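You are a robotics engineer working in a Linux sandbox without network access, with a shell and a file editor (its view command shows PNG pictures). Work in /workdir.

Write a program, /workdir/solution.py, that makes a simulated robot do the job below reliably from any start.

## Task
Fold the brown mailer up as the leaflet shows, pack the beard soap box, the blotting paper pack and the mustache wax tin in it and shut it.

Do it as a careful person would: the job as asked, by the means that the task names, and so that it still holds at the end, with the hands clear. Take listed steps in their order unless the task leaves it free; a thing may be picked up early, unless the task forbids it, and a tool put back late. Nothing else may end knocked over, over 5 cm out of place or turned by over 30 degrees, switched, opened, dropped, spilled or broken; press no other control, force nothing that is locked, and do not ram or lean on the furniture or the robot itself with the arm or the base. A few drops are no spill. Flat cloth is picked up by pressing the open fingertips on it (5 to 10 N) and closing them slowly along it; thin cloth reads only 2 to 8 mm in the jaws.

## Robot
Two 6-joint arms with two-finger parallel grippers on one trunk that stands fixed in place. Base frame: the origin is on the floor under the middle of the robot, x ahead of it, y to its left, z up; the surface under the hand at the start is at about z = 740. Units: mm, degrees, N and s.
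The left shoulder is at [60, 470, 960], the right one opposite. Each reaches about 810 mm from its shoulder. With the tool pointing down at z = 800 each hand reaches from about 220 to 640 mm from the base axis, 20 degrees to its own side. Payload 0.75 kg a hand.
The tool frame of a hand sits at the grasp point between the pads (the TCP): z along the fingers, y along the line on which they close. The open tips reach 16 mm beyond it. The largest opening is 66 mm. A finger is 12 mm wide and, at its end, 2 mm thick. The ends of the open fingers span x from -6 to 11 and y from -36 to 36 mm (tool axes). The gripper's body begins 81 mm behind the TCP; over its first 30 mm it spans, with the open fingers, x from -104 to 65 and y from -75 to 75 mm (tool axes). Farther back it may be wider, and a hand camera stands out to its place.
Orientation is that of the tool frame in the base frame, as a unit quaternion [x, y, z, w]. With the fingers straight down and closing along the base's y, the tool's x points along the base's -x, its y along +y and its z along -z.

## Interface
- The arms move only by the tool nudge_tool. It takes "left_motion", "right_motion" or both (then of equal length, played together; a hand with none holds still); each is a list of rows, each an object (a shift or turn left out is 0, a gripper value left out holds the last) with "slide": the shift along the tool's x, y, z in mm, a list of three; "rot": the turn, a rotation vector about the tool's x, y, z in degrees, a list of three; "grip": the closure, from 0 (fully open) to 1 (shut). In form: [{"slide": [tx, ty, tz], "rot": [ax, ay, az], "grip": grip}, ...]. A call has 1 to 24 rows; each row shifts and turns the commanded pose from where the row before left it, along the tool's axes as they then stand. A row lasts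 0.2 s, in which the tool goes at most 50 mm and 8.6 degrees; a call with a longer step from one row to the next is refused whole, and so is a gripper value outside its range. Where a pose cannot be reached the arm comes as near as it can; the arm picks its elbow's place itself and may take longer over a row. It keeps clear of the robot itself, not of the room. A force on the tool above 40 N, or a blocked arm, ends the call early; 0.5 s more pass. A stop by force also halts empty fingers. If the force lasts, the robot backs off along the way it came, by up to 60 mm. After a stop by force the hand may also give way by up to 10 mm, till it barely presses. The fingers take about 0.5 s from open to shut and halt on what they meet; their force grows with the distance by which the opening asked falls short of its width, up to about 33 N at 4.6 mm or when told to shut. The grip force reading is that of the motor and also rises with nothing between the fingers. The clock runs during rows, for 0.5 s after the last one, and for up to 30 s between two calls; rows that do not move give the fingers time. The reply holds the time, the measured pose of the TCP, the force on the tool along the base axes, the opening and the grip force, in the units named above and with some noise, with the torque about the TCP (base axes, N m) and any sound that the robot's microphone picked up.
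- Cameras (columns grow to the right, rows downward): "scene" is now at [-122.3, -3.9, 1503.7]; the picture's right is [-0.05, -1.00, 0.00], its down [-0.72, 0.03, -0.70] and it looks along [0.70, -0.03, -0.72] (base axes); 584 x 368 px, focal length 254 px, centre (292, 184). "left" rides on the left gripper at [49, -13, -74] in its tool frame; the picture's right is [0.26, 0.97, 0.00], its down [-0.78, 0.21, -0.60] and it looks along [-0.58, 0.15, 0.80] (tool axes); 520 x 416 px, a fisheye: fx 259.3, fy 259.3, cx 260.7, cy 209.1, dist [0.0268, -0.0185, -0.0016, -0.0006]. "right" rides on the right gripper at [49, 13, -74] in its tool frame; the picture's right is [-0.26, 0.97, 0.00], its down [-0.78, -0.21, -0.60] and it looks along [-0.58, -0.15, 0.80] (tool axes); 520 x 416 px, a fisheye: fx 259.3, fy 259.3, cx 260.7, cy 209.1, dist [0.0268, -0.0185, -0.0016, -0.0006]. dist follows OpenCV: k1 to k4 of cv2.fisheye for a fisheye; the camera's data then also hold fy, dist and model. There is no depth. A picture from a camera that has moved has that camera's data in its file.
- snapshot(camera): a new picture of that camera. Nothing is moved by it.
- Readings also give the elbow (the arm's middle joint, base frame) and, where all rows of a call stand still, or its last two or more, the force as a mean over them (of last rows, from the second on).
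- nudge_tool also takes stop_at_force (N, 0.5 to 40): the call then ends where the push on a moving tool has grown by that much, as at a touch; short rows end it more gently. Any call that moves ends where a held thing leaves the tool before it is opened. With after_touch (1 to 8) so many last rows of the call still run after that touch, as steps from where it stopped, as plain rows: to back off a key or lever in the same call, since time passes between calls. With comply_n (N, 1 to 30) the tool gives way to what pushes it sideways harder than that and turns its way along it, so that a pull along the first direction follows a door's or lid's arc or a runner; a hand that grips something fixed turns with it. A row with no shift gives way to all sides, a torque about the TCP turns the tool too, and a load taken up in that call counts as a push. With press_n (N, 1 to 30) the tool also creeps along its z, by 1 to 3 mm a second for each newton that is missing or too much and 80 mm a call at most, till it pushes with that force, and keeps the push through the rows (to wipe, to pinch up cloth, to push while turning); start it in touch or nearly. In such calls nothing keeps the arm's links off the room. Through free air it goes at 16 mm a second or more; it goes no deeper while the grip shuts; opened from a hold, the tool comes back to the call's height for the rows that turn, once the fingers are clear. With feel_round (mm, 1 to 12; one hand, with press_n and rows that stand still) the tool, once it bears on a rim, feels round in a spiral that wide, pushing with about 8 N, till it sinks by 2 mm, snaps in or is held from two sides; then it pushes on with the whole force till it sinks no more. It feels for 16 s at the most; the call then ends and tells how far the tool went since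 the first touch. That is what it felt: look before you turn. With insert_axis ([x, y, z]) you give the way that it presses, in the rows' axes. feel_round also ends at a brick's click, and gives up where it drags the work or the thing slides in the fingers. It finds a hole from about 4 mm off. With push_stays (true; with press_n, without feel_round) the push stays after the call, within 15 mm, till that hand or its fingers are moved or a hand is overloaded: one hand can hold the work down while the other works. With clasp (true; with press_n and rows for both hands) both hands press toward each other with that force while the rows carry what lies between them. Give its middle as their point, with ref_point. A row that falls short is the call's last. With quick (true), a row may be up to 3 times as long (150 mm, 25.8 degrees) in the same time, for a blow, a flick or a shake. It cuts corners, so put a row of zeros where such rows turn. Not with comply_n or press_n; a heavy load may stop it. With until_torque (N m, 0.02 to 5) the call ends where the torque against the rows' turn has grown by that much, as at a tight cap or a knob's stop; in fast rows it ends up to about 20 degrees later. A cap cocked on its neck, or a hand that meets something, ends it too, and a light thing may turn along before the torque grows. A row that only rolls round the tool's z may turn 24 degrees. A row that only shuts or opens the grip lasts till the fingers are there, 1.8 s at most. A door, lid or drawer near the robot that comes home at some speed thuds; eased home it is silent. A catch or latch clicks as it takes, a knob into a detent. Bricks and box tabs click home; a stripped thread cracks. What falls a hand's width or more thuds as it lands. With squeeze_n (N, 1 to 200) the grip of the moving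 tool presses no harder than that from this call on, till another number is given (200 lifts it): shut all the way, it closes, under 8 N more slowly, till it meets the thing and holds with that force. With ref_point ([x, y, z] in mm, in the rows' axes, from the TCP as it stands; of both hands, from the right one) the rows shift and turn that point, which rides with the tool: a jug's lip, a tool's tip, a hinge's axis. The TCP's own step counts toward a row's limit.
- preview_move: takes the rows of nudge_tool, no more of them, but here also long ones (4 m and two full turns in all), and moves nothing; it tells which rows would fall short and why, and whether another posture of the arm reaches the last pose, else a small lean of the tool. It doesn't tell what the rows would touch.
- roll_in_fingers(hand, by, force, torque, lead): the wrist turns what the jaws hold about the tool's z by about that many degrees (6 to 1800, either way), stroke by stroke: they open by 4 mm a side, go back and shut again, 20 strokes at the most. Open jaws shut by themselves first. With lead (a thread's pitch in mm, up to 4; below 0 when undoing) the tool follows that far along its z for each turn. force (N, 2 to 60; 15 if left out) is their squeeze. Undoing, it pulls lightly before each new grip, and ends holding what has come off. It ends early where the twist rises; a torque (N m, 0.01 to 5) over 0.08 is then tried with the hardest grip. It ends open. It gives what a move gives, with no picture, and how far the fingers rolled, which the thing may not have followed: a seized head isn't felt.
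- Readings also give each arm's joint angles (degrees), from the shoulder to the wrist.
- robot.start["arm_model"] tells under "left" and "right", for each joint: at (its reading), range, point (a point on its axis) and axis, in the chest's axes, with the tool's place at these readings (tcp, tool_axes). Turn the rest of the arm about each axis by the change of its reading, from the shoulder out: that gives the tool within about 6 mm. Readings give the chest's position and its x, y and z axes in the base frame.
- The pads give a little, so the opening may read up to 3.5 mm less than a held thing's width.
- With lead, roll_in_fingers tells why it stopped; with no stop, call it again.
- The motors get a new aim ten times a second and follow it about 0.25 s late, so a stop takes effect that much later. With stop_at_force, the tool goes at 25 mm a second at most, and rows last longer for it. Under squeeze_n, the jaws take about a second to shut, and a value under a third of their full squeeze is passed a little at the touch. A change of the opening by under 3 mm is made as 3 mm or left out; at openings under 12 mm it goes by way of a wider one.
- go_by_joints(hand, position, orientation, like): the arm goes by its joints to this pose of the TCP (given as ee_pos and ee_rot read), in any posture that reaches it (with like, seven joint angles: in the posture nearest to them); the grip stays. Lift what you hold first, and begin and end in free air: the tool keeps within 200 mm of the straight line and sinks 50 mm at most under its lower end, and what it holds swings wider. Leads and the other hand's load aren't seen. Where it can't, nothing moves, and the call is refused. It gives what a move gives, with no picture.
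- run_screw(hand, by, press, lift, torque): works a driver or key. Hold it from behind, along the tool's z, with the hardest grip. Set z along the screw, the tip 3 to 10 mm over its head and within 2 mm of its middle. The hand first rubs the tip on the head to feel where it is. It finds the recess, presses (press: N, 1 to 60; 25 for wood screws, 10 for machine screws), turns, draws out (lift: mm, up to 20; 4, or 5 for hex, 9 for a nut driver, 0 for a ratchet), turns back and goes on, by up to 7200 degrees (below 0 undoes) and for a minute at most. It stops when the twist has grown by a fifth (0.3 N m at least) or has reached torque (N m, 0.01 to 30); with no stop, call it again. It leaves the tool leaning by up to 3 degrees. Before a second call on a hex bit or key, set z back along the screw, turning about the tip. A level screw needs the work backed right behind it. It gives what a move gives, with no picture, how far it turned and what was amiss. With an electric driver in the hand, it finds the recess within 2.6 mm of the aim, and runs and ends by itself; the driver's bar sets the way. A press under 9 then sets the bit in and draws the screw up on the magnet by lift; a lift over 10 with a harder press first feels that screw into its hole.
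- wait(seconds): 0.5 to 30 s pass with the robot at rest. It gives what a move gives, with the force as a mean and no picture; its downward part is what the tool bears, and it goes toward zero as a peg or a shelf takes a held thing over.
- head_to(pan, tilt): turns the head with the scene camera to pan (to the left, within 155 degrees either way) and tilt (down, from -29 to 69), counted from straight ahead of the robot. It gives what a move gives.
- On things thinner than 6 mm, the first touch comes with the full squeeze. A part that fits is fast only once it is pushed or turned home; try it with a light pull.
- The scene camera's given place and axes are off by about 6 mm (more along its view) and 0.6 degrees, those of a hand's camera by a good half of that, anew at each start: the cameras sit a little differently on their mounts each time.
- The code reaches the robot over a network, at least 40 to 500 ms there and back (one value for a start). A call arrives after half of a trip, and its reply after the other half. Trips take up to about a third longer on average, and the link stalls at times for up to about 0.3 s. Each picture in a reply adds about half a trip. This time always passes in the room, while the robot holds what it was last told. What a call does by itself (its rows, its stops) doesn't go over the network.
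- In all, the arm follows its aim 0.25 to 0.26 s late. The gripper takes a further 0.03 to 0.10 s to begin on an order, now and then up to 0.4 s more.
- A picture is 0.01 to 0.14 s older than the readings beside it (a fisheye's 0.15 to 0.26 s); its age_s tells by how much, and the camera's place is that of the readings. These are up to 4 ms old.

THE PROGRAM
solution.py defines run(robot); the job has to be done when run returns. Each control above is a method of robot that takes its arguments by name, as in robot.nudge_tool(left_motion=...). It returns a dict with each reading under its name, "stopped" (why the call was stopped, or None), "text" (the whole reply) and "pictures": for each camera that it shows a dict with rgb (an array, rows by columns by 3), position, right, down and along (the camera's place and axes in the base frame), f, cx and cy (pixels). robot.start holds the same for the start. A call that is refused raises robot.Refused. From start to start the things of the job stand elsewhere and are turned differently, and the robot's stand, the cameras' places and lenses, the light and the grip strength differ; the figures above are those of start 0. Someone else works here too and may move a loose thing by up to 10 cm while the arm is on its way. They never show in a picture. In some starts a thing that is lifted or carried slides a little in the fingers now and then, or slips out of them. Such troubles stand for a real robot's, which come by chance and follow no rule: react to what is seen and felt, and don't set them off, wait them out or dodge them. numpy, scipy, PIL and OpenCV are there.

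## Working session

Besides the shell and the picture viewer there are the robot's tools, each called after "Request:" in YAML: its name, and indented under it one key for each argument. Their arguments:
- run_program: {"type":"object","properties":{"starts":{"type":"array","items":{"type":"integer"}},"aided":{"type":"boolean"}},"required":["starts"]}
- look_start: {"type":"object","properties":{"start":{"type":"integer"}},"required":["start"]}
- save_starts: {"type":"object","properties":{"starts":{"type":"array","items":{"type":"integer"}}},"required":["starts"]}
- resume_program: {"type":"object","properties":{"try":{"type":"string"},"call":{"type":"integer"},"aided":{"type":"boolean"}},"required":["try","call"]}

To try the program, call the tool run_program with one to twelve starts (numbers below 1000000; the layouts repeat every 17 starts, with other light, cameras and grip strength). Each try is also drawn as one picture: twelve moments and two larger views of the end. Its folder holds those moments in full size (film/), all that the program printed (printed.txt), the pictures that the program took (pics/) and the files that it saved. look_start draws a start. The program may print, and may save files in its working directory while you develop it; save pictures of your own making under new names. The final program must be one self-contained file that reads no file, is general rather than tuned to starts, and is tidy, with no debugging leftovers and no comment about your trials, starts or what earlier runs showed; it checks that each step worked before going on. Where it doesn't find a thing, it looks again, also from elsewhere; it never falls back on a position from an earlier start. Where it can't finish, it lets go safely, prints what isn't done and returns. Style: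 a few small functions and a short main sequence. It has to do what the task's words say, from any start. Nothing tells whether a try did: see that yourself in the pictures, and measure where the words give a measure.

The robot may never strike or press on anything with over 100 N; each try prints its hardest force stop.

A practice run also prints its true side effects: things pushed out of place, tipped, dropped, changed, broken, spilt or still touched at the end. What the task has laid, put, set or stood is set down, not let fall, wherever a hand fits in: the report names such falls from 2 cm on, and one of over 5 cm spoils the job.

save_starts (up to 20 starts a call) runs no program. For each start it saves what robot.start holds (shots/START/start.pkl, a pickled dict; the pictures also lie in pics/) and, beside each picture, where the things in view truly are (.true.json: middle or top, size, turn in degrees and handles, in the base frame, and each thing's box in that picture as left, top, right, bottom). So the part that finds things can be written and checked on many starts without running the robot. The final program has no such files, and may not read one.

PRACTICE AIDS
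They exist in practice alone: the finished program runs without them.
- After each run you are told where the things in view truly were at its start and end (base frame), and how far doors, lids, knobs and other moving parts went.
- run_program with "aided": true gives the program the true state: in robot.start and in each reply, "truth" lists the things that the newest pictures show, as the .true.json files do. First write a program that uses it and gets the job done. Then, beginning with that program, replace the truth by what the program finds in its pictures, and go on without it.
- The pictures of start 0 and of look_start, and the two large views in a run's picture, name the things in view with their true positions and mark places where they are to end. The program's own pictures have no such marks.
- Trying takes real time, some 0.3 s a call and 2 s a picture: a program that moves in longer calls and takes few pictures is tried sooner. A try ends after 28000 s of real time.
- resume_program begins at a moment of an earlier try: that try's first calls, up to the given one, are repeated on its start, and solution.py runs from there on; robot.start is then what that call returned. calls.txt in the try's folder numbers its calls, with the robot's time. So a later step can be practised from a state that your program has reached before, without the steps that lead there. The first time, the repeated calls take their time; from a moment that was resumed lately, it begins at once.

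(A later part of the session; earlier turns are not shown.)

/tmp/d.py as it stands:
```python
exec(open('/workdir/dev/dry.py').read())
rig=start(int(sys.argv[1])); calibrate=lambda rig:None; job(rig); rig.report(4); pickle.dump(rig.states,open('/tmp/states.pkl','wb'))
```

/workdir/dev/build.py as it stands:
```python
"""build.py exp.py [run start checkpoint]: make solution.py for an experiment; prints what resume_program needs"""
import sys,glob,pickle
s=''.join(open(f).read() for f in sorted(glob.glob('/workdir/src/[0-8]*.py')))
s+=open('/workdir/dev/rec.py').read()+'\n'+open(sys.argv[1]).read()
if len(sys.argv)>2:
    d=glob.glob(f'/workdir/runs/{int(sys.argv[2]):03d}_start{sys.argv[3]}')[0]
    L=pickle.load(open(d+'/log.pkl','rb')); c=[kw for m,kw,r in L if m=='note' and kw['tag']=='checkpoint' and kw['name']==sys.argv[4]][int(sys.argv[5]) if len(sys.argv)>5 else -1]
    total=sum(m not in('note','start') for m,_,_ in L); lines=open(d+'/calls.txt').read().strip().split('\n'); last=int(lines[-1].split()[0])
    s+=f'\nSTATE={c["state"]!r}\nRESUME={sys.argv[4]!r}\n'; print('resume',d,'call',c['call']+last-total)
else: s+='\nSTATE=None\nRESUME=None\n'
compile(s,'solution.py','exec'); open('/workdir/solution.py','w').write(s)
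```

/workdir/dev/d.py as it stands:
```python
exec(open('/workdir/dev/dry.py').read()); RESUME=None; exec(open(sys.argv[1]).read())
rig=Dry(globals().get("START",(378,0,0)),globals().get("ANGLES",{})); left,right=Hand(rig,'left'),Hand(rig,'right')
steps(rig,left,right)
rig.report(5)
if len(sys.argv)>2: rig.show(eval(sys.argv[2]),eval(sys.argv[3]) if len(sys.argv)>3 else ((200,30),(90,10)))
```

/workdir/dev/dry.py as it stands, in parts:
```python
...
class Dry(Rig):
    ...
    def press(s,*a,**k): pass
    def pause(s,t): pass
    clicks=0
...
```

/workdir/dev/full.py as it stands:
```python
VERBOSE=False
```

```bash
cd /workdir; export OMP_NUM_THREADS=1 OPENBLAS_NUM_THREADS=1; cp /tmp/d.py dev/dfull.py; sed -i 's/^    def pause(s,t): pass/    def pause(s,t): pass\n    def jump(s,*a): pass\n    def listen(s,r): return r/' dev/dry.py; (time python3 dev/dfull.py 4) 2>&1 | dev/df | cut -c1-220 | tail -45
```

```text
 [0-1] l: reach 374 j2 -4 roll 31..31 bend 59..59 twist -78..-78 r: reach 382 j2 -3 roll 31..31 bend 58..58 twist -75..-75
after cal [2-225] l: reach 452 j2 35 roll -22..31 bend 44..65 twist -89..-78 r: reach 382 j2 20 roll -23..31 bend 35..65 twist -75..-42
after clear the bench [226-409] l: reach 374 j2 27 roll 31..83 bend 20..59 twist -78..3 r: reach 394 j2 33 roll 31..67 bend 19..58 twist -75..22
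after bring the blank to 278 [410-677] l: reach 569 j2 54 roll -28..31 bend 48..97 twist -78..9 r: reach 459 j2 40 roll 26..32 bend 31..58 twist -115..-75
after lift the lid [678-849] l: reach 376 j2 31 roll 31..83 bend 20..59 twist -78..3 r: reach 388 j2 33 roll 31..80 bend 19..58 twist -75..7
after bring the blank to 362 [850-1208] l: reach 482 j2 40 roll -7..31 bend 35..59 twist -78..161 r: reach 518 j2 52 roll 31..49 bend 51..61 twist -75..114
     l:rail/platform 12@995, r:eye/other+25 -4@1051, l:eye/other+25 -4@1051
after raise the front wall [1209-1491] l: reach 529 j2 58 roll 31..123 bend 41..74 twist -136..-16 r: reach 382 j2 32 roll 31..81 bend 31..58 twist -75..-24
     l:rail/leaflet 16@1302, 
after raise the back wall [1492-1900] l: reach 426 j2 32 roll 16..31 bend 32..59 twist -78..138 r: reach 452 j2 47 roll 31..126 bend 35..58 twist -75..121
     r:eye/platform 21@1744, 
after fold in the right ears [1901-2311] l: reach 444 j2 47 roll 31..124 bend 37..59 twist -78..119 r: reach 442 j2 34 roll 15..31 bend 33..58 twist -75..140
     l:eye/platform 21@2155, 
after fold in the left ears [2312-2608] l: reach 502 j2 33 roll 4..31 bend 35..63 twist -147..-78 r: reach 442 j2 34 roll 15..31 bend 33..58 twist -75..140
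     l:f+/other+25 2@2486, r:eye/other+25 1@2486, 
after raise the left wall [2609-2741] l: reach 463 j2 37 roll 33..72 bend 55..66 twist -75..-21 r: reach 442 j2 34 roll 15..31 bend 33..58 twist -71..140
after squared left [2742-2828] l: reach 474 j2 40 roll 0..61 bend 43..66 twist -155..-24 r: reach 442 j2 34 roll 20..20 bend 33..33 twist 131..131
     l:rail/other+25 -0@2827, r:eye/other+25 -3@2827
after rolled left [2829-2978] l: reach 486 j2 40 roll 0..31 bend 52..66 twist -128..-78 r: reach 442 j2 34 roll 15..31 bend 33..58 twist -75..140
     l:rail/other+25 -5@2864, r:eye/other+25 -7@2863, 
after roll the left wall [2979-3123] l: reach 470 j2 30 roll 2..31 bend 55..64 twist -78..142
after seat the left wall [3124-3420] l: reach 426 j2 32 roll 16..31 bend 32..59 twist -78..138 r: reach 518 j2 36 roll 4..31 bend 36..65 twist -144..-75
     l:eye/other+25 1@3298, r:f-/other+25 1@3298, 
after raise the right wall [3421-3553] l: reach 426 j2 32 roll 17..31 bend 32..59 twist -74..138 r: reach 470 j2 38 roll 33..72 bend 54..65 twist -72..-20
after squared right [3554-3649] l: reach 426 j2 32 roll 22..22 bend 32..32 twist 127..127 r: reach 490 j2 42 roll -0..62 bend 44..64 twist -152..-23
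     l:eye/other+25 -3@3648, r:rail/other+25 -3@3648
after rolled right [3650-3799] l: reach 426 j2 32 roll 16..31 bend 32..59 twist -78..138 r: reach 501 j2 42 roll -0..31 bend 54..68 twist -126..-75
     l:eye/other+25 -7@3686, r:rail/other+25 -7@3687, 
after roll the right wall [3800-3944] r: reach 486 j2 32 roll 2..31 bend 57..66 twist -75..143
after seat the right wall [3945-4135] l: reach 553 j2 51 roll -31..31 bend 19..82 twist -118..-70
after pack the beard soap box [4136-4318] r: reach 571 j2 54 roll -30..31 bend 21..86 twist -115..-46
after pack the mustache wax tin [4319-4558] l: reach 524 j2 48 roll -31..31 bend 19..74 twist -118..24
after pack the blotting paper pack [4559-4857] l: reach 427 j2 43 roll 31..163 bend 34..90 twist -112..69 r: reach 382 j2 26 roll 31..85 bend 32..58 twist -75..161
after fold the tuck flap [4858-5199] l: reach 418 j2 31 roll 31..104 bend 31..62 twist -78..132 r: reach 487 j2 40 roll 5..31 bend 48..58 twist -75..151
     r:rail/tuck 4@5126
after fold the left wing [5200-5541] l: reach 470 j2 37 roll 6..31 bend 45..59 twist -78..150 r: reach 426 j2 32 roll 31..104 bend 29..60 twist -75..134
     l:rail/tuck 4@5468
after fold the right wing [5542-5865] l: reach 541 j2 31 roll 10..31 bend 29..71 twist -78..137 r: reach 382 j2 26 roll 31..85 bend 32..58 twist -75..161
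real	2m58.503s
user	2m55.499s
sys	0m0.343s
```

```bash
cd /workdir; python3 dev/build.py dev/full.py
```

```text
(no output)
```

Request:
run_program:
  starts: [38,39,41,42,43,46,30,31,33,44]
  aided: true

```text
start 38: the program ran to its end; ended at 1751 s after 1115 calls; force stops 0; side effects: none; picture: runs/051_start38/film.png
truly, at the start (base frame, mm): brown mailer middle [298.0, 93.0, 741.0], turned -116.0 degrees; beard soap box middle [472.0, 318.0, 750.0], turned 56.0 degrees; brown mailer inside top [301.0, 91.0, 743.0], turned -116.0 degrees; blotting paper pack middle [363.0, 453.0, 749.0], turned 28.0 degrees; mustache wax tin middle [289.0, -332.0, 749.0], turned 94.0 degrees; brown mailer left inner wall middle [384.0, 267.0, 741.0], turned to 0.0 degrees (shut 90.0, open 0.0); brown mailer right outer wall middle [242.0, -19.0, 741.0], turned to -0.0 degrees (shut 90.0, open 0.0); brown mailer right back ear middle [324.0, -49.0, 741.0], turned to 0.0 degrees (shut 90.0, open 0.0); brown mailer right wall top middle [227.0, -50.0, 741.0], turned to 0.0 degrees (shut 90.0, open 0.0); brown mailer left wall top middle [368.0, 236.0, 741.0], turned to 0.0 degrees (shut 90.0, open 0.0); brown mailer back wall middle [377.0, 54.0, 741.0], turned to -0.0 degrees (shut 90.0, open 0.0); brown mailer right inner wall middle [211.0, -81.0, 741.0], turned to 0.0 degrees (shut 90.0, open 0.0); brown mailer right front ear middle [169.0, 28.0, 741.0], turned to -0.0 degrees (shut 90.0, open 0.0); brown mailer left front ear middle [271.0, 234.0, 741.0], turned to -0.0 degrees (shut 90.0, open 0.0); brown mailer right lid wing middle [408.0, -79.0, 741.0], turned to 0.0 degrees (shut 90.0, open 0.0); brown mailer left outer wall middle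 [353.0, 205.0, 741.0], turned to -0.0 degrees (shut 90.0, open 0.0)
truly, at the end (base frame, mm): brown mailer middle [604.0, -12.0, 742.0], turned -91.0 degrees; beard soap box middle [605.0, 40.0, 753.0], turned 0.0 degrees; brown mailer inside top [608.0, -12.0, 743.0], turned -91.0 degrees; blotting paper pack middle [602.0, -14.0, 752.0], turned 179.0 degrees; mustache wax tin middle [604.0, -66.0, 752.0], turned 159.0 degrees; brown mailer tuck flap middle [570.0, -11.0, 909.0], turned to 1.3 degrees (shut 90.0, open 0.0); brown mailer right lid wing middle [623.0, -117.0, 847.0], turned to -1.2 degrees (shut 90.0, open 0.0); brown mailer right wall top middle [603.0, -102.0, 804.0], turned to 94.9 degrees (shut 90.0, open 0.0); brown mailer left lid wing middle [626.0, 93.0, 847.0], turned to -1.2 degrees (shut 90.0, open 0.0); brown mailer right outer wall middle [603.0, -105.0, 773.0], turned to 89.6 degrees (shut 90.0, open 0.0); brown mailer right inner wall middle [603.0, -99.0, 773.0], turned to 85.5 degrees (shut 90.0, open 0.0); brown mailer front wall middle [548.0, -11.0, 773.0], turned to 90.1 degrees (shut 90.0, open 0.0); brown mailer left wall top middle [606.0, 79.0, 804.0], turned to 94.9 degrees (shut 90.0, open 0.0); brown mailer lid middle [624.0, -12.0, 846.0], turned to 40.0 degrees (shut 90.0, open 0.0); brown mailer left outer wall middle [606.0, 82.0, 773.0], turned to 89.6 degrees (shut 90.0, open 0.0); brown mailer left inner wall middle [606.0, 75.0, 773.0], turned to 85.4 degrees (shut 90.0, open 0.0)
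truly, parts that move: brown mailer left inner wall turns from 90 (shut) to 0 (open) degrees: 0 at the start, -0.1 to 109.4 on the way, 85.4 at the end; brown mailer right outer wall turns from 90 (shut) to 0 (open) degrees: -0 at the start, -0.1 to 90.4 on the way, 89.6 at the end; brown mailer right back ear turns from 90 (shut) to 0 (open) degrees: 0 at the start, -43.7 to 154.8 on the way, 89.5 at the end; brown mailer right wall top turns from 90 (shut) to 0 (open) degrees: 0 at the start, 0 to 99.1 on the way, 94.9 at the end; brown mailer left wall top turns from 90 (shut) to 0 (open) degrees: 0 at the start, -0.1 to 98.8 on the way, 94.9 at the end; brown mailer back wall turns from 90 (shut) to 0 (open) degrees: -0 at the start, -0 to 152.5 on the way, 90.6 at the end; brown mailer right inner wall turns from 90 (shut) to 0 (open) degrees: 0 at the start, -0.1 to 110.7 on the way, 85.5 at the end; brown mailer right front ear turns from 90 (shut) to 0 (open) degrees: -0 at the start, -68.3 to 163 on the way, 89.5 at the end

start 39: the program ran to its end; ended at 1935 s after 1155 calls; force stops 0; side effects: none; picture: runs/051_start39/film.png
truly, at the start (base frame, mm): brown mailer middle [286.0, -6.0, 741.0], turned -73.0 degrees; beard soap box middle [555.0, 398.0, 750.0], turned 2.0 degrees; brown mailer inside top [290.0, -5.0, 743.0], turned -73.0 degrees; blotting paper pack middle [320.0, 297.0, 749.0], turned 103.0 degrees; mustache wax tin middle [311.0, -330.0, 749.0], turned -166.0 degrees; brown mailer right back ear middle [403.0, -90.0, 741.0], turned to 0.0 degrees (shut 90.0, open 0.0); brown mailer right outer wall middle [323.0, -125.0, 741.0], turned to -0.0 degrees (shut 90.0, open 0.0); brown mailer back wall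 middle [370.0, 20.0, 741.0], turned to -0.0 degrees (shut 90.0, open 0.0); brown mailer right wall top middle [333.0, -159.0, 741.0], turned to 0.0 degrees (shut 90.0, open 0.0); brown mailer right inner wall middle [343.0, -192.0, 741.0], turned to 0.0 degrees (shut 90.0, open 0.0); brown mailer right lid wing middle [484.0, -55.0, 741.0], turned to 0.0 degrees (shut 90.0, open 0.0); brown mailer right front ear middle [237.0, -141.0, 741.0], turned to -0.0 degrees (shut 90.0, open 0.0); brown mailer lid middle [453.0, 45.0, 741.0], turned to -0.0 degrees (shut 90.0, open 0.0); brown mailer front wall middle [202.0, -32.0, 741.0], turned to 0.0 degrees (shut 90.0, open 0.0); brown mailer left back ear middle [335.0, 129.0, 741.0], turned to 0.0 degrees (shut 90.0, open 0.0); brown mailer left outer wall middle [250.0, 114.0, 741.0], turned to -0.0 degrees (shut 90.0, open 0.0)
truly, at the end (base frame, mm): brown mailer left wall top middle [373.0, 103.0, 804.0], turned to 92.4 degrees (shut 90.0, open 0.0); brown mailer right wall top middle [370.0, -77.0, 804.0], turned to 94.2 degrees (shut 90.0, open 0.0); brown mailer left outer wall middle [373.0, 107.0, 773.0], turned to 89.6 degrees (shut 90.0, open 0.0); brown mailer left lid wing middle [374.0, 94.0, 779.0], turned to 92.8 degrees (shut 90.0, open 0.0); brown mailer right outer wall middle [370.0, -80.0, 773.0], turned to 89.6 degrees (shut 90.0, open 0.0); brown mailer left inner wall middle [373.0, 100.0, 773.0], turned to 86.9 degrees (shut 90.0, open 0.0); brown mailer right lid wing middle [371.0, -68.0, 779.0], turned to 92.3 degrees (shut 90.0, open 0.0); brown mailer right inner wall middle [370.0, -73.0, 773.0], turned to 85.2 degrees (shut 90.0, open 0.0); brown mailer lid middle [372.0, 13.0,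 802.0], turned to 91.4 degrees (shut 90.0, open 0.0); brown mailer front wall middle [315.0, 14.0, 773.0], turned to 89.4 degrees (shut 90.0, open 0.0); brown mailer back wall middle [427.0, 12.0, 773.0], turned to 90.9 degrees (shut 90.0, open 0.0); leaflet middle [720.0, 104.0, 873.0], turned -86.0 degrees
truly, parts that move: brown mailer right back ear turns from 90 (shut) to 0 (open) degrees: 0 at the start, -52.6 to 152.5 on the way, 89.5 at the end; brown mailer right outer wall turns from 90 (shut) to 0 (open) degrees: -0 at the start, -0.1 to 90.4 on the way, 89.6 at the end; brown mailer back wall turns from 90 (shut) to 0 (open) degrees: -0 at the start, -0 to 154.9 on the way, 90.9 at the end; brown mailer right wall top turns from 90 (shut) to 0 (open) degrees: 0 at the start, 0 to 99.3 on the way, 94.2 at the end; brown mailer right inner wall turns from 90 (shut) to 0 (open) degrees: 0 at the start, -0.1 to 107.6 on the way, 85.2 at the end; brown mailer right lid wing turns from 90 (shut) to 0 (open) degrees: 0 at the start, 0 to 158.3 on the way, 92.3 at the end; brown mailer right front ear turns from 90 (shut) to 0 (open) degrees: -0 at the start, -68.7 to 145.6 on the way, 89.5 at the end; brown mailer lid turns from 90 (shut) to 0 (open) degrees: -0 at the start, -4.9 to 91.5 on the way, 91.4 at the end

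start 41: the program ran to its end; ended at 1784 s after 1064 calls; force stops 0; side effects: none; picture: runs/051_start41/film.png
truly, at the start (base frame, mm): brown mailer middle [288.0, 36.0, 741.0], turned -80.0 degrees; beard soap box middle [249.0, 337.0, 750.0], turned 38.0 degrees; brown mailer inside top [292.0, 37.0, 743.0], turned -80.0 degrees; blotting paper pack middle [454.0, 296.0, 749.0], turned -96.0 degrees; mustache wax tin middle [487.0, -277.0, 749.0], turned 139.0 degrees; brown mailer right outer wall middle [309.0, -87.0, 741.0], turned to -0.0 degrees (shut 90.0, open 0.0); brown mailer right wall top middle [315.0, -122.0, 741.0], turned to 0.0 degrees (shut 90.0, open 0.0); brown mailer right front ear middle [222.0, -92.0, 741.0], turned to -0.0 degrees (shut 90.0, open 0.0); brown mailer right back ear middle [393.0, -63.0, 741.0], turned to 0.0 degrees (shut 90.0, open 0.0); brown mailer right inner wall middle [320.0, -156.0, 741.0], turned to 0.0 degrees (shut 90.0, open 0.0); brown mailer front wall middle [202.0, 21.0, 741.0], turned to 0.0 degrees (shut 90.0, open 0.0); brown mailer left back ear middle [355.0, 164.0, 741.0], turned to 0.0 degrees (shut 90.0, open 0.0); brown mailer back wall middle [375.0, 50.0, 741.0], turned to -0.0 degrees (shut 90.0, open 0.0); brown mailer left wall top middle [262.0, 194.0, 741.0], turned to 0.0 degrees (shut 90.0, open 0.0); brown mailer left inner wall middle [256.0, 227.0, 741.0], turned to 0.0 degrees (shut 90.0, open 0.0); brown mailer left lid wing middle [443.0, 169.0, 741.0], turned to 0.0 degrees (shut 90.0, open 0.0)
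truly, at the end (base frame, mm): brown mailer left wall top middle [365.0, 107.0, 805.0], turned to 88.2 degrees (shut 90.0, open 0.0); brown mailer right wall top middle [364.0, -73.0, 804.0], turned to 94.4 degrees (shut 90.0, open 0.0); brown mailer left outer wall middle [365.0, 111.0, 773.0], turned to 89.6 degrees (shut 90.0, open 0.0); brown mailer left lid wing middle [366.0, 97.0, 779.0], turned to 95.0 degrees (shut 90.0, open 0.0); brown mailer left inner wall middle [365.0, 103.0, 774.0], turned to 91.1 degrees (shut 90.0, open 0.0); brown mailer right outer wall middle [364.0, -76.0, 773.0], turned to 89.6 degrees (shut 90.0, open 0.0); brown mailer right lid wing middle [365.0, -63.0, 779.0], turned to 95.2 degrees (shut 90.0, open 0.0); brown mailer right inner wall middle [364.0, -69.0, 773.0], turned to 84.9 degrees (shut 90.0, open 0.0); brown mailer lid middle [365.0, 17.0, 802.0], turned to 91.4 degrees (shut 90.0, open 0.0); brown mailer front wall middle [307.0, 17.0, 773.0], turned to 89.4 degrees (shut 90.0, open 0.0); brown mailer back wall middle [420.0, 17.0, 773.0], turned to 90.9 degrees (shut 90.0, open 0.0)
truly, parts that move: brown mailer right outer wall turns from 90 (shut) to 0 (open) degrees: -0 at the start, -0.1 to 90.4 on the way, 89.6 at the end; brown mailer right wall top turns from 90 (shut) to 0 (open) degrees: 0 at the start, 0 to 98.7 on the way, 94.4 at the end; brown mailer right front ear turns from 90 (shut) to 0 (open) degrees: -0 at the start, -65.8 to 146.8 on the way, 89.5 at the end; brown mailer right back ear turns from 90 (shut) to 0 (open) degrees: 0 at the start, -48.4 to 150 on the way, 89.5 at the end; brown mailer right inner wall turns from 90 (shut) to 0 (open) degrees: 0 at the start, -0.1 to 104.8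 on the way, 84.9 at the end; brown mailer front wall turns from 90 (shut) to 0 (open) degrees: 0 at the start, 0 to 157.2 on the way, 89.4 at the end; brown mailer left back ear turns from 90 (shut) to 0 (open) degrees: 0 at the start, -47.9 to 151.2 on the way, 89.5 at the end; brown mailer back wall turns from 90 (shut) to 0 (open) degrees: -0 at the start, -0 to 153.2 on the way, 90.9 at the end

start 42: the program ran to its end; ended at 660 s after 408 calls; force stops 0; side effects: none; picture: runs/051_start42/film.png
truly, at the start (base frame, mm): brown mailer middle [354.0, 10.0, 741.0], turned -61.0 degrees; beard soap box middle [413.0, 421.0, 750.0], turned -25.0 degrees; brown mailer inside top [357.0, 12.0, 743.0], turned -61.0 degrees; blotting paper pack middle [633.0, 280.0, 749.0], turned -71.0 degrees; mustache wax tin middle [338.0, -268.0, 749.0], turned -46.0 degrees; brown mailer left back ear middle [374.0, 153.0, 741.0], turned to 0.0 degrees (shut 90.0, open 0.0); brown mailer left inner wall middle [260.0, 180.0, 741.0], turned to 0.0 degrees (shut 90.0, open 0.0); brown mailer left wall top middle [277.0, 150.0, 741.0], turned to 0.0 degrees (shut 90.0, open 0.0); brown mailer left lid wing middle [456.0, 187.0, 741.0], turned to 0.0 degrees (shut 90.0, open 0.0); brown mailer left outer wall middle [293.0, 120.0, 741.0], turned to -0.0 degrees (shut 90.0, open 0.0); brown mailer right front ear middle [334.0, -132.0, 741.0], turned to -0.0 degrees (shut 90.0, open 0.0); brown mailer right outer wall middle [415.0, -99.0, 741.0], turned to -0.0 degrees (shut 90.0, open 0.0); brown mailer right wall top middle [431.0, -130.0, 741.0], turned to 0.0 degrees (shut 90.0, open 0.0); brown mailer front wall middle [277.0, -32.0, 741.0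], turned to 0.0 degrees (shut 90.0, open 0.0); brown mailer right inner wall middle [448.0, -160.0, 741.0], turned to 0.0 degrees (shut 90.0, open 0.0); brown mailer back wall middle [431.0, 53.0, 741.0], turned to -0.0 degrees (shut 90.0, open 0.0)
truly, at the end (base frame, mm): brown mailer middle [278.0, 5.0, 742.0], turned -85.0 degrees; beard soap box middle [413.0, 421.0, 750.0], turned -25.0 degrees; brown mailer inside top [282.0, 5.0, 743.0], turned -85.0 degrees; blotting paper pack middle [534.0, 372.0, 749.0], turned -65.0 degrees; mustache wax tin middle [344.0, -361.0, 749.0], turned -57.0 degrees; brown mailer right inner wall middle [296.0, -189.0, 742.0], turned to -0.0 degrees (shut 90.0, open 0.0); brown mailer right wall top middle [293.0, -155.0, 742.0], turned to 0.0 degrees (shut 90.0, open 0.0); brown mailer left inner wall middle [259.0, 198.0, 742.0], turned to -0.0 degrees (shut 90.0, open 0.0); brown mailer left back ear middle [353.0, 127.0, 744.0], turned to 0.1 degrees (shut 90.0, open 0.0); brown mailer right back ear middle [375.0, -102.0, 745.0], turned to 0.2 degrees (shut 90.0, open 0.0); brown mailer left lid wing middle [439.0, 126.0, 764.0], turned to -1.1 degrees (shut 90.0, open 0.0); brown mailer right outer wall middle [290.0, -120.0, 742.0], turned to 0.2 degrees (shut 90.0, open 0.0); brown mailer left wall top middle [263.0, 164.0, 742.0], turned to -0.0 degrees (shut 90.0, open 0.0); brown mailer left outer wall middle [266.0, 129.0, 742.0], turned to 0.0 degrees (shut 90.0, open 0.0); brown mailer right lid wing middle [459.0, -84.0, 765.0], turned to 0.0 degrees (shut 90.0, open 0.0); brown mailer right front ear middle [202.0, -118.0, 742.0], turned to 0.0 degrees (shut 90.0, open 0.0)
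truly, parts that move: brown mailer left back ear turns from 90 (shut) to 0 (open) degrees: 0 at the start, 0 to 0.1 on the way, 0.1 at the end; brown mailer left inner wall turns from 90 (shut) to 0 (open) degrees: 0 at the start, 0 to 0 on the way, -0 at the end; brown mailer left wall top turns from 90 (shut) to 0 (open) degrees: 0 at the start, 0 to 0.3 on the way, -0 at the end; brown mailer left lid wing turns from 90 (shut) to 0 (open) degrees: 0 at the start, -2.1 to 13.3 on the way, -1.1 at the end; brown mailer left outer wall turns from 90 (shut) to 0 (open) degrees: -0 at the start, -0 to 0.1 on the way, 0 at the end; brown mailer right front ear turns from 90 (shut) to 0 (open) degrees: -0 at the start, -0 to -0 on the way, 0 at the end; brown mailer right outer wall turns from 90 (shut) to 0 (open) degrees: -0 at the start, -0 to 0.6 on the way, 0.2 at the end; brown mailer right wall top turns from 90 (shut) to 0 (open) degrees: 0 at the start, 0 to 0.2 on the way, 0 at the end

start 43: the program ran to its end; ended at 1967 s after 1127 calls; force stops 2, the hardest at 40 N; side effects: none; picture: runs/051_start43/film.png
truly, at the start (base frame, mm): brown mailer middle [267.0, 46.0, 741.0], turned -89.0 degrees; beard soap box middle [276.0, 392.0, 750.0], turned 68.0 degrees; brown mailer inside top [271.0, 46.0, 743.0], turned -89.0 degrees; blotting paper pack middle [404.0, 303.0, 749.0], turned -137.0 degrees; mustache wax tin middle [432.0, -285.0, 749.0], turned -171.0 degrees; brown mailer right back ear middle [357.0, -67.0, 741.0], turned to 0.0 degrees (shut 90.0, open 0.0); brown mailer right outer wall middle [270.0, -79.0, 741.0], turned to -0.0 degrees (shut 90.0, open 0.0); brown mailer right wall top middle [271.0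, -114.0, 741.0], turned to 0.0 degrees (shut 90.0, open 0.0); brown mailer right lid wing middle [444.0, -55.0, 741.0], turned to 0.0 degrees (shut 90.0, open 0.0); brown mailer back wall middle [355.0, 48.0, 741.0], turned to -0.0 degrees (shut 90.0, open 0.0); brown mailer right inner wall middle [272.0, -148.0, 741.0], turned to 0.0 degrees (shut 90.0, open 0.0); brown mailer lid middle [442.0, 50.0, 741.0], turned to -0.0 degrees (shut 90.0, open 0.0); brown mailer right front ear middle [183.0, -71.0, 741.0], turned to -0.0 degrees (shut 90.0, open 0.0); brown mailer front wall middle [179.0, 44.0, 741.0], turned to -0.0 degrees (shut 90.0, open 0.0); brown mailer tuck flap middle [524.0, 52.0, 741.0], turned to -0.0 degrees (shut 90.0, open 0.0); brown mailer left back ear middle [351.0, 163.0, 741.0], turned to 0.0 degrees (shut 90.0, open 0.0)
truly, at the end (base frame, mm): brown mailer middle [359.0, 15.0, 742.0], turned -90.0 degrees; brown mailer left wall top middle [358.0, 105.0, 805.0], turned to 88.9 degrees (shut 90.0, open 0.0); brown mailer right wall top middle [359.0, -76.0, 804.0], turned to 94.9 degrees (shut 90.0, open 0.0); brown mailer left lid wing middle [356.0, 95.0, 794.0], turned to 94.2 degrees (shut 90.0, open 0.0); brown mailer right lid wing middle [357.0, -65.0, 794.0], turned to 95.3 degrees (shut 90.0, open 0.0); brown mailer left outer wall middle [358.0, 108.0, 773.0], turned to 89.6 degrees (shut 90.0, open 0.0); brown mailer right outer wall middle [359.0, -79.0, 773.0], turned to 89.6 degrees (shut 90.0, open 0.0); brown mailer lid middle [362.0, 15.0, 817.0], turned to 77.2 degrees (shut 90.0, open 0.0); brown mailer tuck flap middle [307.0, 14.0, 801.0], turned to 99.5 degrees (shut 90.0, open 0.0); brown mailer front wall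 middle [302.0, 14.0, 773.0], turned to 89.7 degrees (shut 90.0, open 0.0); brown mailer back wall middle [415.0, 15.0, 773.0], turned to 90.1 degrees (shut 90.0, open 0.0); leaflet middle [752.0, 102.0, 873.0], turned -83.0 degrees
truly, parts that move: brown mailer right back ear turns from 90 (shut) to 0 (open) degrees: 0 at the start, -43.9 to 153.2 on the way, 89.5 at the end; brown mailer right outer wall turns from 90 (shut) to 0 (open) degrees: -0 at the start, -0.1 to 90.4 on the way, 89.6 at the end; brown mailer right wall top turns from 90 (shut) to 0 (open) degrees: 0 at the start, 0 to 98.9 on the way, 94.9 at the end; brown mailer right lid wing turns from 90 (shut) to 0 (open) degrees: 0 at the start, -0.4 to 162.9 on the way, 95.3 at the end; brown mailer back wall turns from 90 (shut) to 0 (open) degrees: -0 at the start, -0 to 152 on the way, 90.1 at the end; brown mailer right inner wall turns from 90 (shut) to 0 (open) degrees: 0 at the start, -0.1 to 110.6 on the way, 84.9 at the end; brown mailer lid turns from 90 (shut) to 0 (open) degrees: -0 at the start, -1.4 to 79.9 on the way, 77.2 at the end; brown mailer right front ear turns from 90 (shut) to 0 (open) degrees: -0 at the start, -67.4 to 168.3 on the way, 89.5 at the end

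start 46: the program ran to its end; ended at 1467 s after 899 calls; force stops 0; side effects: none; picture: runs/051_start46/film.png
truly, at the start (base frame, mm): brown mailer middle [374.0, -102.0, 741.0], turned -126.0 degrees; beard soap box middle [598.0, 322.0, 750.0], turned 32.0 degrees; brown mailer inside top [377.0, -104.0, 743.0], turned -126.0 degrees; blotting paper pack middle [647.0, 126.0, 749.0], turned -45.0 degrees; mustache wax tin middle [433.0, -463.0, 749.0], turned -66.0 degrees; brown mailer right back ear middle [376.0, -246.0, 741.0], turned to 0.0 degrees (shut 90.0, open 0.0); brown mailer right outer wall middle [300.0, -203.0, 741.0], turned to -0.0 degrees (shut 90.0, open 0.0); brown mailer back wall middle [445.0, -154.0, 741.0], turned to -0.0 degrees (shut 90.0, open 0.0); brown mailer right wall top middle [280.0, -231.0, 741.0], turned to 0.0 degrees (shut 90.0, open 0.0); brown mailer right lid wing middle [453.0, -290.0, 741.0], turned to 0.0 degrees (shut 90.0, open 0.0); brown mailer right inner wall middle [259.0, -259.0, 741.0], turned to 0.0 degrees (shut 90.0, open 0.0); brown mailer right front ear middle [236.0, -144.0, 741.0], turned to -0.0 degrees (shut 90.0, open 0.0); brown mailer lid middle [515.0, -205.0, 741.0], turned to -0.0 degrees (shut 90.0, open 0.0); brown mailer front wall middle [303.0, -50.0, 741.0], turned to 0.0 degrees (shut 90.0, open 0.0); brown mailer left back ear middle [511.0, -60.0, 741.0], turned to 0.0 degrees (shut 90.0, open 0.0); brown mailer left front ear middle [371.0, 42.0, 741.0], turned to -0.0 degrees (shut 90.0, open 0.0)
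truly, at the end (base frame, mm): brown mailer middle [355.0, 19.0, 741.0], turned -88.0 degrees; beard soap box middle [353.0, 69.0, 753.0], turned 3.0 degrees; brown mailer inside top [359.0, 19.0, 743.0], turned -88.0 degrees; blotting paper pack middle [407.0, 373.0, 749.0], turned -64.0 degrees; mustache wax tin middle [380.0, -114.0, 749.0], turned 14.0 degrees; brown mailer left lid wing middle [399.0, 125.0, 859.0], turned to 0.5 degrees (shut 90.0, open 0.0); brown mailer right lid wing middle [405.0, -85.0, 859.0], turned to -1.4 degrees (shut 90.0, open 0.0); brown mailer left wall top middle [352.0, 109.0, 805.0], turned to 88.4 degrees (shut 90.0, open 0.0); brown mailer tuck flap middle [387.0, 20.0, 940.0], turned to -0.4 degrees (shut 90.0, open 0.0); brown mailer right wall top middle [357.0, -71.0, 805.0], turned to 80.8 degrees (shut 90.0, open 0.0); brown mailer left outer wall middle [352.0, 112.0, 773.0], turned to 89.6 degrees (shut 90.0, open 0.0); brown mailer left inner wall middle [353.0, 105.0, 774.0], turned to 90.9 degrees (shut 90.0, open 0.0); brown mailer right outer wall middle [358.0, -75.0, 773.0], turned to 89.6 degrees (shut 90.0, open 0.0); brown mailer right inner wall middle [357.0, -68.0, 775.0], turned to 98.5 degrees (shut 90.0, open 0.0); brown mailer lid middle [402.0, 20.0, 858.0], turned to 11.7 degrees (shut 90.0, open 0.0); brown mailer front wall middle [298.0, 17.0, 773.0], turned to 89.6 degrees (shut 90.0, open 0.0)
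truly, parts that move: brown mailer right back ear turns from 90 (shut) to 0 (open) degrees: 0 at the start, -33.6 to 153.8 on the way, 89.5 at the end; brown mailer right outer wall turns from 90 (shut) to 0 (open) degrees: -0 at the start, -0.1 to 90.4 on the way, 89.6 at the end; brown mailer back wall turns from 90 (shut) to 0 (open) degrees: -0 at the start, -0 to 149.8 on the way, 89.1 at the end; brown mailer right wall top turns from 90 (shut) to 0 (open) degrees: 0 at the start, 0 to 99.2 on the way, 80.8 at the end; brown mailer right lid wing turns from 90 (shut) to 0 (open) degrees: 0 at the start, -3.5 to 0 on the way, -1.4 at the end; brown mailer right inner wall turns from 90 (shut) to 0 (open) degrees: 0 at the start, -0.1 to 104.9 on the way, 98.5 at the end; brown mailer right front ear turns from 90 (shut) to 0 (open) degrees: -0 at the start, -62.4 to 156.4 on the way, 89.5 at the end; brown mailer lid turns from 90 (shut) to 0 (open) degrees: -0 at the start, -0 to 31.7 on the way, 11.7 at the end

start 30: the program ran to its end; ended at 561 s after 377 calls; force stops 0; side effects: none; picture: runs/051_start30/film.png
truly, at the start (base frame, mm): brown mailer middle [325.0, 42.0, 741.0], turned -66.0 degrees; beard soap box middle [464.0, 296.0, 750.0], turned 58.0 degrees; brown mailer inside top [329.0, 44.0, 743.0], turned -66.0 degrees; blotting paper pack middle [521.0, 386.0, 749.0], turned -4.0 degrees; mustache wax tin middle [406.0, -266.0, 749.0], turned 111.0 degrees; brown mailer right front ear middle [294.0, -99.0, 741.0], turned to -0.0 degrees (shut 90.0, open 0.0); brown mailer front wall middle [245.0, 6.0, 741.0], turned to 0.0 degrees (shut 90.0, open 0.0); brown mailer right outer wall middle [377.0,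 -72.0, 741.0], turned to -0.0 degrees (shut 90.0, open 0.0); brown mailer right wall top middle [391.0, -104.0, 741.0], turned to 0.0 degrees (shut 90.0, open 0.0); brown mailer left lid wing middle [441.0, 210.0, 741.0], turned to 0.0 degrees (shut 90.0, open 0.0); brown mailer right inner wall middle [405.0, -135.0, 741.0], turned to 0.0 degrees (shut 90.0, open 0.0); brown mailer right back ear middle [452.0, -27.0, 741.0], turned to 0.0 degrees (shut 90.0, open 0.0); brown mailer back wall middle [406.0, 78.0, 741.0], turned to -0.0 degrees (shut 90.0, open 0.0); brown mailer left front ear middle [199.0, 111.0, 741.0], turned to -0.0 degrees (shut 90.0, open 0.0); brown mailer left back ear middle [357.0, 182.0, 741.0], turned to 0.0 degrees (shut 90.0, open 0.0); brown mailer left outer wall middle [274.0, 156.0, 741.0], turned to -0.0 degrees (shut 90.0, open 0.0)
truly, at the end (base frame, mm): brown mailer middle [279.0, 4.0, 742.0], turned -87.0 degrees; beard soap box middle [427.0, 354.0, 750.0], turned 64.0 degrees; brown mailer inside top [283.0, 5.0, 743.0], turned -87.0 degrees; blotting paper pack middle [521.0, 386.0, 749.0], turned -4.0 degrees; mustache wax tin middle [401.0, -372.0, 749.0], turned 97.0 degrees; brown mailer right inner wall middle [289.0, -190.0, 742.0], turned to -0.1 degrees (shut 90.0, open 0.0); brown mailer left inner wall middle [269.0, 198.0, 742.0], turned to -0.0 degrees (shut 90.0, open 0.0); brown mailer right wall top middle [287.0, -155.0, 742.0], turned to 0.0 degrees (shut 90.0, open 0.0); brown mailer left back ear middle [360.0, 123.0, 745.0], turned to 0.1 degrees (shut 90.0, open 0.0); brown mailer left lid wing middle [445.0, 118.0, 767.0], turned to -0.9 degrees (shut 90.0, open 0.0); brown mailer left wall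 top middle [271.0, 164.0, 742.0], turned to 0.0 degrees (shut 90.0, open 0.0); brown mailer right back ear middle [371.0, -106.0, 745.0], turned to 0.3 degrees (shut 90.0, open 0.0); brown mailer right outer wall middle [285.0, -121.0, 742.0], turned to 0.2 degrees (shut 90.0, open 0.0); brown mailer left outer wall middle [273.0, 129.0, 742.0], turned to 0.0 degrees (shut 90.0, open 0.0); brown mailer right lid wing middle [456.0, -92.0, 767.0], turned to 0.1 degrees (shut 90.0, open 0.0); brown mailer right front ear middle [198.0, -115.0, 742.0], turned to 0.0 degrees (shut 90.0, open 0.0)
truly, parts that move: brown mailer right front ear turns from 90 (shut) to 0 (open) degrees: -0 at the start, -0 to -0 on the way, 0 at the end; brown mailer front wall turns from 90 (shut) to 0 (open) degrees: 0 at the start, 0 to 0.1 on the way, 0.1 at the end; brown mailer right outer wall turns from 90 (shut) to 0 (open) degrees: -0 at the start, -0 to 0.8 on the way, 0.2 at the end; brown mailer right wall top turns from 90 (shut) to 0 (open) degrees: 0 at the start, 0 to 0.3 on the way, 0 at the end; brown mailer left lid wing turns from 90 (shut) to 0 (open) degrees: 0 at the start, -0.9 to 11.2 on the way, -0.9 at the end; brown mailer right inner wall turns from 90 (shut) to 0 (open) degrees: 0 at the start, -0.1 to 0 on the way, -0.1 at the end; brown mailer right back ear turns from 90 (shut) to 0 (open) degrees: 0 at the start, 0 to 0.3 on the way, 0.3 at the end; brown mailer back wall turns from 90 (shut) to 0 (open) degrees: -0 at the start, -0 to 58.4 on the way, 7.3 at the end

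start 31: the program ran to its end; ended at 2052 s after 1241 calls; force stops 1, the hardest at 40 N; side effects: none; picture: runs/051_start31/film.png
truly, at the start (base frame, mm): brown mailer middle [351.0, 27.0, 741.0], turned -101.0 degrees; beard soap box middle [591.0, 330.0, 750.0], turned -143.0 degrees; brown mailer inside top [355.0, 27.0, 743.0], turned -101.0 degrees; blotting paper pack middle [361.0, 319.0, 749.0], turned 75.0 degrees; mustache wax tin middle [457.0, -262.0, 749.0], turned -69.0 degrees; brown mailer left inner wall middle [388.0, 218.0, 741.0], turned to 0.0 degrees (shut 90.0, open 0.0); brown mailer left wall top middle [382.0, 184.0, 741.0], turned to 0.0 degrees (shut 90.0, open 0.0); brown mailer left outer wall middle [375.0, 150.0, 741.0], turned to -0.0 degrees (shut 90.0, open 0.0); brown mailer left back ear middle [458.0, 124.0, 741.0], turned to 0.0 degrees (shut 90.0, open 0.0); brown mailer left front ear middle [288.0, 157.0, 741.0], turned to -0.0 degrees (shut 90.0, open 0.0); brown mailer right front ear middle [244.0, -69.0, 741.0], turned to -0.0 degrees (shut 90.0, open 0.0); brown mailer left lid wing middle [543.0, 97.0, 741.0], turned to 0.0 degrees (shut 90.0, open 0.0); brown mailer right outer wall middle [327.0, -95.0, 741.0], turned to -0.0 degrees (shut 90.0, open 0.0); brown mailer right wall top middle [321.0, -130.0, 741.0], turned to 0.0 degrees (shut 90.0, open 0.0); brown mailer front wall middle [265.0, 44.0, 741.0], turned to 0.0 degrees (shut 90.0, open 0.0); brown mailer right inner wall middle [314.0, -163.0, 741.0], turned to 0.0 degrees (shut 90.0, open 0.0)
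truly, at the end (base frame, mm): brown mailer left wall top middle [360.0, 103.0, 805.0], turned to 88.6 degrees (shut 90.0, open 0.0); brown mailer right wall top middle [358.0, -77.0, 805.0], turned to 89.4 degrees (shut 90.0, open 0.0); brown mailer left outer wall middle [360.0, 106.0, 773.0], turned to 89.6 degrees (shut 90.0, open 0.0); brown mailer right outer wall middle [358.0, -81.0, 773.0], turned to 89.6 degrees (shut 90.0, open 0.0); brown mailer left lid wing middle [361.0, 93.0, 779.0], turned to 95.0 degrees (shut 90.0, open 0.0); brown mailer left inner wall middle [360.0, 99.0, 774.0], turned to 90.7 degrees (shut 90.0, open 0.0); brown mailer right lid wing middle [360.0, -68.0, 779.0], turned to 93.1 degrees (shut 90.0, open 0.0); brown mailer right inner wall middle [358.0, -74.0, 774.0], turned to 89.9 degrees (shut 90.0, open 0.0); brown mailer lid middle [360.0, 13.0, 802.0], turned to 91.4 degrees (shut 90.0, open 0.0); brown mailer front wall middle [302.0, 13.0, 773.0], turned to 89.4 degrees (shut 90.0, open 0.0); brown mailer back wall middle [415.0, 12.0, 773.0], turned to 90.9 degrees (shut 90.0, open 0.0)
truly, parts that move: brown mailer left inner wall turns from 90 (shut) to 0 (open) degrees: 0 at the start, -0.1 to 110.8 on the way, 90.7 at the end; brown mailer left wall top turns from 90 (shut) to 0 (open) degrees: 0 at the start, -0.1 to 98.7 on the way, 88.6 at the end; brown mailer left outer wall turns from 90 (shut) to 0 (open) degrees: -0 at the start, -0 to 90.5 on the way, 89.6 at the end; brown mailer left back ear turns from 90 (shut) to 0 (open) degrees: 0 at the start, -43.8 to 151.8 on the way, 89.5 at the end; brown mailer left front ear turns from 90 (shut) to 0 (open) degrees: -0 at the start, -68.4 to 161.7 on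 the way, 89.5 at the end; brown mailer right front ear turns from 90 (shut) to 0 (open) degrees: -0 at the start, -68.4 to 154.9 on the way, 89.5 at the end; brown mailer left lid wing turns from 90 (shut) to 0 (open) degrees: 0 at the start, -1.2 to 162.7 on the way, 95 at the end; brown mailer right outer wall turns from 90 (shut) to 0 (open) degrees: -0 at the start, -0.1 to 90.4 on the way, 89.6 at the end

start 33: the program ran to its end; ended at 1916 s after 1051 calls; force stops 0; side effects: none; picture: runs/051_start33/film.png
truly, at the start (base frame, mm): brown mailer middle [338.0, 62.0, 741.0], turned -125.0 degrees; beard soap box middle [393.0, 386.0, 750.0], turned -134.0 degrees; brown mailer inside top [341.0, 60.0, 743.0], turned -125.0 degrees; blotting paper pack middle [291.0, 294.0, 749.0], turned 72.0 degrees; mustache wax tin middle [463.0, -222.0, 749.0], turned -35.0 degrees; brown mailer left inner wall middle [448.0, 222.0, 741.0], turned to 0.0 degrees (shut 90.0, open 0.0); brown mailer left wall top middle [428.0, 194.0, 741.0], turned to 0.0 degrees (shut 90.0, open 0.0); brown mailer left outer wall middle [409.0, 165.0, 741.0], turned to -0.0 degrees (shut 90.0, open 0.0); brown mailer left front ear middle [332.0, 206.0, 741.0], turned to -0.0 degrees (shut 90.0, open 0.0); brown mailer right outer wall middle [267.0, -41.0, 741.0], turned to -0.0 degrees (shut 90.0, open 0.0); brown mailer left back ear middle [474.0, 108.0, 741.0], turned to 0.0 degrees (shut 90.0, open 0.0); brown mailer right wall top middle [247.0, -69.0, 741.0], turned to 0.0 degrees (shut 90.0, open 0.0); brown mailer right back ear middle [344.0, -81.0, 741.0], turned to 0.0 degrees (shut 90.0, open 0.0); brown mailer right inner wall middle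 [228.0, -98.0, 741.0], turned to 0.0 degrees (shut 90.0, open 0.0); brown mailer right front ear middle [201.0, 17.0, 741.0], turned to -0.0 degrees (shut 90.0, open 0.0); brown mailer back wall middle [410.0, 12.0, 741.0], turned to -0.0 degrees (shut 90.0, open 0.0)
truly, at the end (base frame, mm): brown mailer left wall top middle [372.0, 108.0, 805.0], turned to 89.1 degrees (shut 90.0, open 0.0); brown mailer right wall top middle [373.0, -72.0, 804.0], turned to 92.7 degrees (shut 90.0, open 0.0); brown mailer left outer wall middle [372.0, 112.0, 773.0], turned to 89.6 degrees (shut 90.0, open 0.0); brown mailer right outer wall middle [373.0, -75.0, 773.0], turned to 89.6 degrees (shut 90.0, open 0.0); brown mailer left lid wing middle [373.0, 99.0, 779.0], turned to 93.2 degrees (shut 90.0, open 0.0); brown mailer right lid wing middle [374.0, -63.0, 779.0], turned to 92.3 degrees (shut 90.0, open 0.0); brown mailer left inner wall middle [372.0, 104.0, 774.0], turned to 90.2 degrees (shut 90.0, open 0.0); brown mailer right inner wall middle [373.0, -68.0, 773.0], turned to 86.7 degrees (shut 90.0, open 0.0); brown mailer lid middle [373.0, 18.0, 802.0], turned to 91.4 degrees (shut 90.0, open 0.0); brown mailer front wall middle [315.0, 18.0, 773.0], turned to 89.4 degrees (shut 90.0, open 0.0)
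truly, parts that move: brown mailer left inner wall turns from 90 (shut) to 0 (open) degrees: 0 at the start, -0.1 to 110.4 on the way, 90.2 at the end; brown mailer left wall top turns from 90 (shut) to 0 (open) degrees: 0 at the start, 0 to 99.1 on the way, 89.1 at the end; brown mailer left outer wall turns from 90 (shut) to 0 (open) degrees: -0 at the start, -0 to 90.5 on the way, 89.6 at the end; brown mailer left front ear turns from 90 (shut) to 0 (open) degrees: -0 at the start, -70.7 to 161.6 on the way, 89.5 at the end; brown mailer right outer wall turns from 90 (shut) to 0 (open) degrees: -0 at the start, -0.1 to 90.4 on the way, 89.6 at the end; brown mailer left back ear turns from 90 (shut) to 0 (open) degrees: 0 at the start, -57.4 to 151.3 on the way, 89.5 at the end; brown mailer right wall top turns from 90 (shut) to 0 (open) degrees: 0 at the start, 0 to 99.7 on the way, 92.7 at the end; brown mailer right back ear turns from 90 (shut) to 0 (open) degrees: 0 at the start, -57.4 to 150.1 on the way, 89.5 at the end

start 44: the program ran to its end; ended at 1845 s after 1115 calls; force stops 0; side effects: none; picture: runs/051_start44/film.png
truly, at the start (base frame, mm): brown mailer middle [353.0, 145.0, 741.0], turned -125.0 degrees; beard soap box middle [328.0, 353.0, 750.0], turned 88.0 degrees; brown mailer inside top [356.0, 143.0, 743.0], turned -125.0 degrees; blotting paper pack middle [505.0, 417.0, 749.0], turned 64.0 degrees; mustache wax tin middle [425.0, -329.0, 749.0], turned 79.0 degrees; brown mailer left inner wall middle [463.0, 305.0, 741.0], turned to 0.0 degrees (shut 90.0, open 0.0); brown mailer left wall top middle [444.0, 277.0, 741.0], turned to 0.0 degrees (shut 90.0, open 0.0); brown mailer left outer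 wall middle [424.0, 248.0, 741.0], turned to -0.0 degrees (shut 90.0, open 0.0); brown mailer left front ear middle [347.0, 289.0, 741.0], turned to -0.0 degrees (shut 90.0, open 0.0); brown mailer right back ear middle [359.0, 1.0, 741.0], turned to 0.0 degrees (shut 90.0, open 0.0); brown mailer right lid wing middle [437.0, -41.0, 741.0], turned to 0.0 degrees (shut 90.0, open 0.0); brown mailer right wall top middle [262.0, 13.0, 741.0], turned to 0.0 degrees (shut 90.0, open 0.0); brown mailer right outer wall middle [282.0, 42.0, 741.0], turned to -0.0 degrees (shut 90.0, open 0.0); brown mailer right inner wall middle [243.0, -15.0, 741.0], turned to 0.0 degrees (shut 90.0, open 0.0); brown mailer left back ear middle [490.0, 191.0, 741.0], turned to 0.0 degrees (shut 90.0, open 0.0); brown mailer back wall middle [426.0, 95.0, 741.0], turned to -0.0 degrees (shut 90.0, open 0.0)
truly, at the end (base frame, mm): brown mailer middle [377.0, 6.0, 741.0], turned -91.0 degrees; brown mailer right wall top middle [376.0, -84.0, 804.0], turned to 93.7 degrees (shut 90.0, open 0.0); brown mailer left wall top middle [379.0, 96.0, 805.0], turned to 89.0 degrees (shut 90.0, open 0.0); brown mailer right lid wing middle [374.0, -73.0, 793.0], turned to 96.2 degrees (shut 90.0, open 0.0); brown mailer left lid wing middle [377.0, 86.0, 793.0], turned to 94.6 degrees (shut 90.0, open 0.0); brown mailer right outer wall middle [376.0, -87.0, 773.0], turned to 89.6 degrees (shut 90.0, open 0.0); brown mailer left outer wall middle [379.0, 100.0, 773.0], turned to 89.6 degrees (shut 90.0, open 0.0); brown mailer lid middle [380.0, 6.0, 816.0], turned to 78.6 degrees (shut 90.0, open 0.0); brown mailer tuck flap middle [325.0, 7.0, 799.0], turned to 98.6 degrees (shut 90.0, open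 0.0); brown mailer front wall middle [321.0, 7.0, 773.0], turned to 90.0 degrees (shut 90.0, open 0.0)
truly, parts that move: brown mailer left inner wall turns from 90 (shut) to 0 (open) degrees: 0 at the start, -0.1 to 109.7 on the way, 90.4 at the end; brown mailer left wall top turns from 90 (shut) to 0 (open) degrees: 0 at the start, 0 to 98.9 on the way, 89 at the end; brown mailer left outer wall turns from 90 (shut) to 0 (open) degrees: -0 at the start, -0 to 90.4 on the way, 89.6 at the end; brown mailer left front ear turns from 90 (shut) to 0 (open) degrees: -0 at the start, -64.6 to 147.2 on the way, 89.5 at the end; brown mailer right back ear turns from 90 (shut) to 0 (open) degrees: 0 at the start, -40.1 to 155.5 on the way, 89.5 at the end; brown mailer right lid wing turns from 90 (shut) to 0 (open) degrees: 0 at the start, -0.6 to 164.5 on the way, 96.2 at the end; brown mailer right wall top turns from 90 (shut) to 0 (open) degrees: 0 at the start, 0 to 99.2 on the way, 93.7 at the end; brown mailer right outer wall turns from 90 (shut) to 0 (open) degrees: -0 at the start, -0.1 to 90.4 on the way, 89.6 at the end
```

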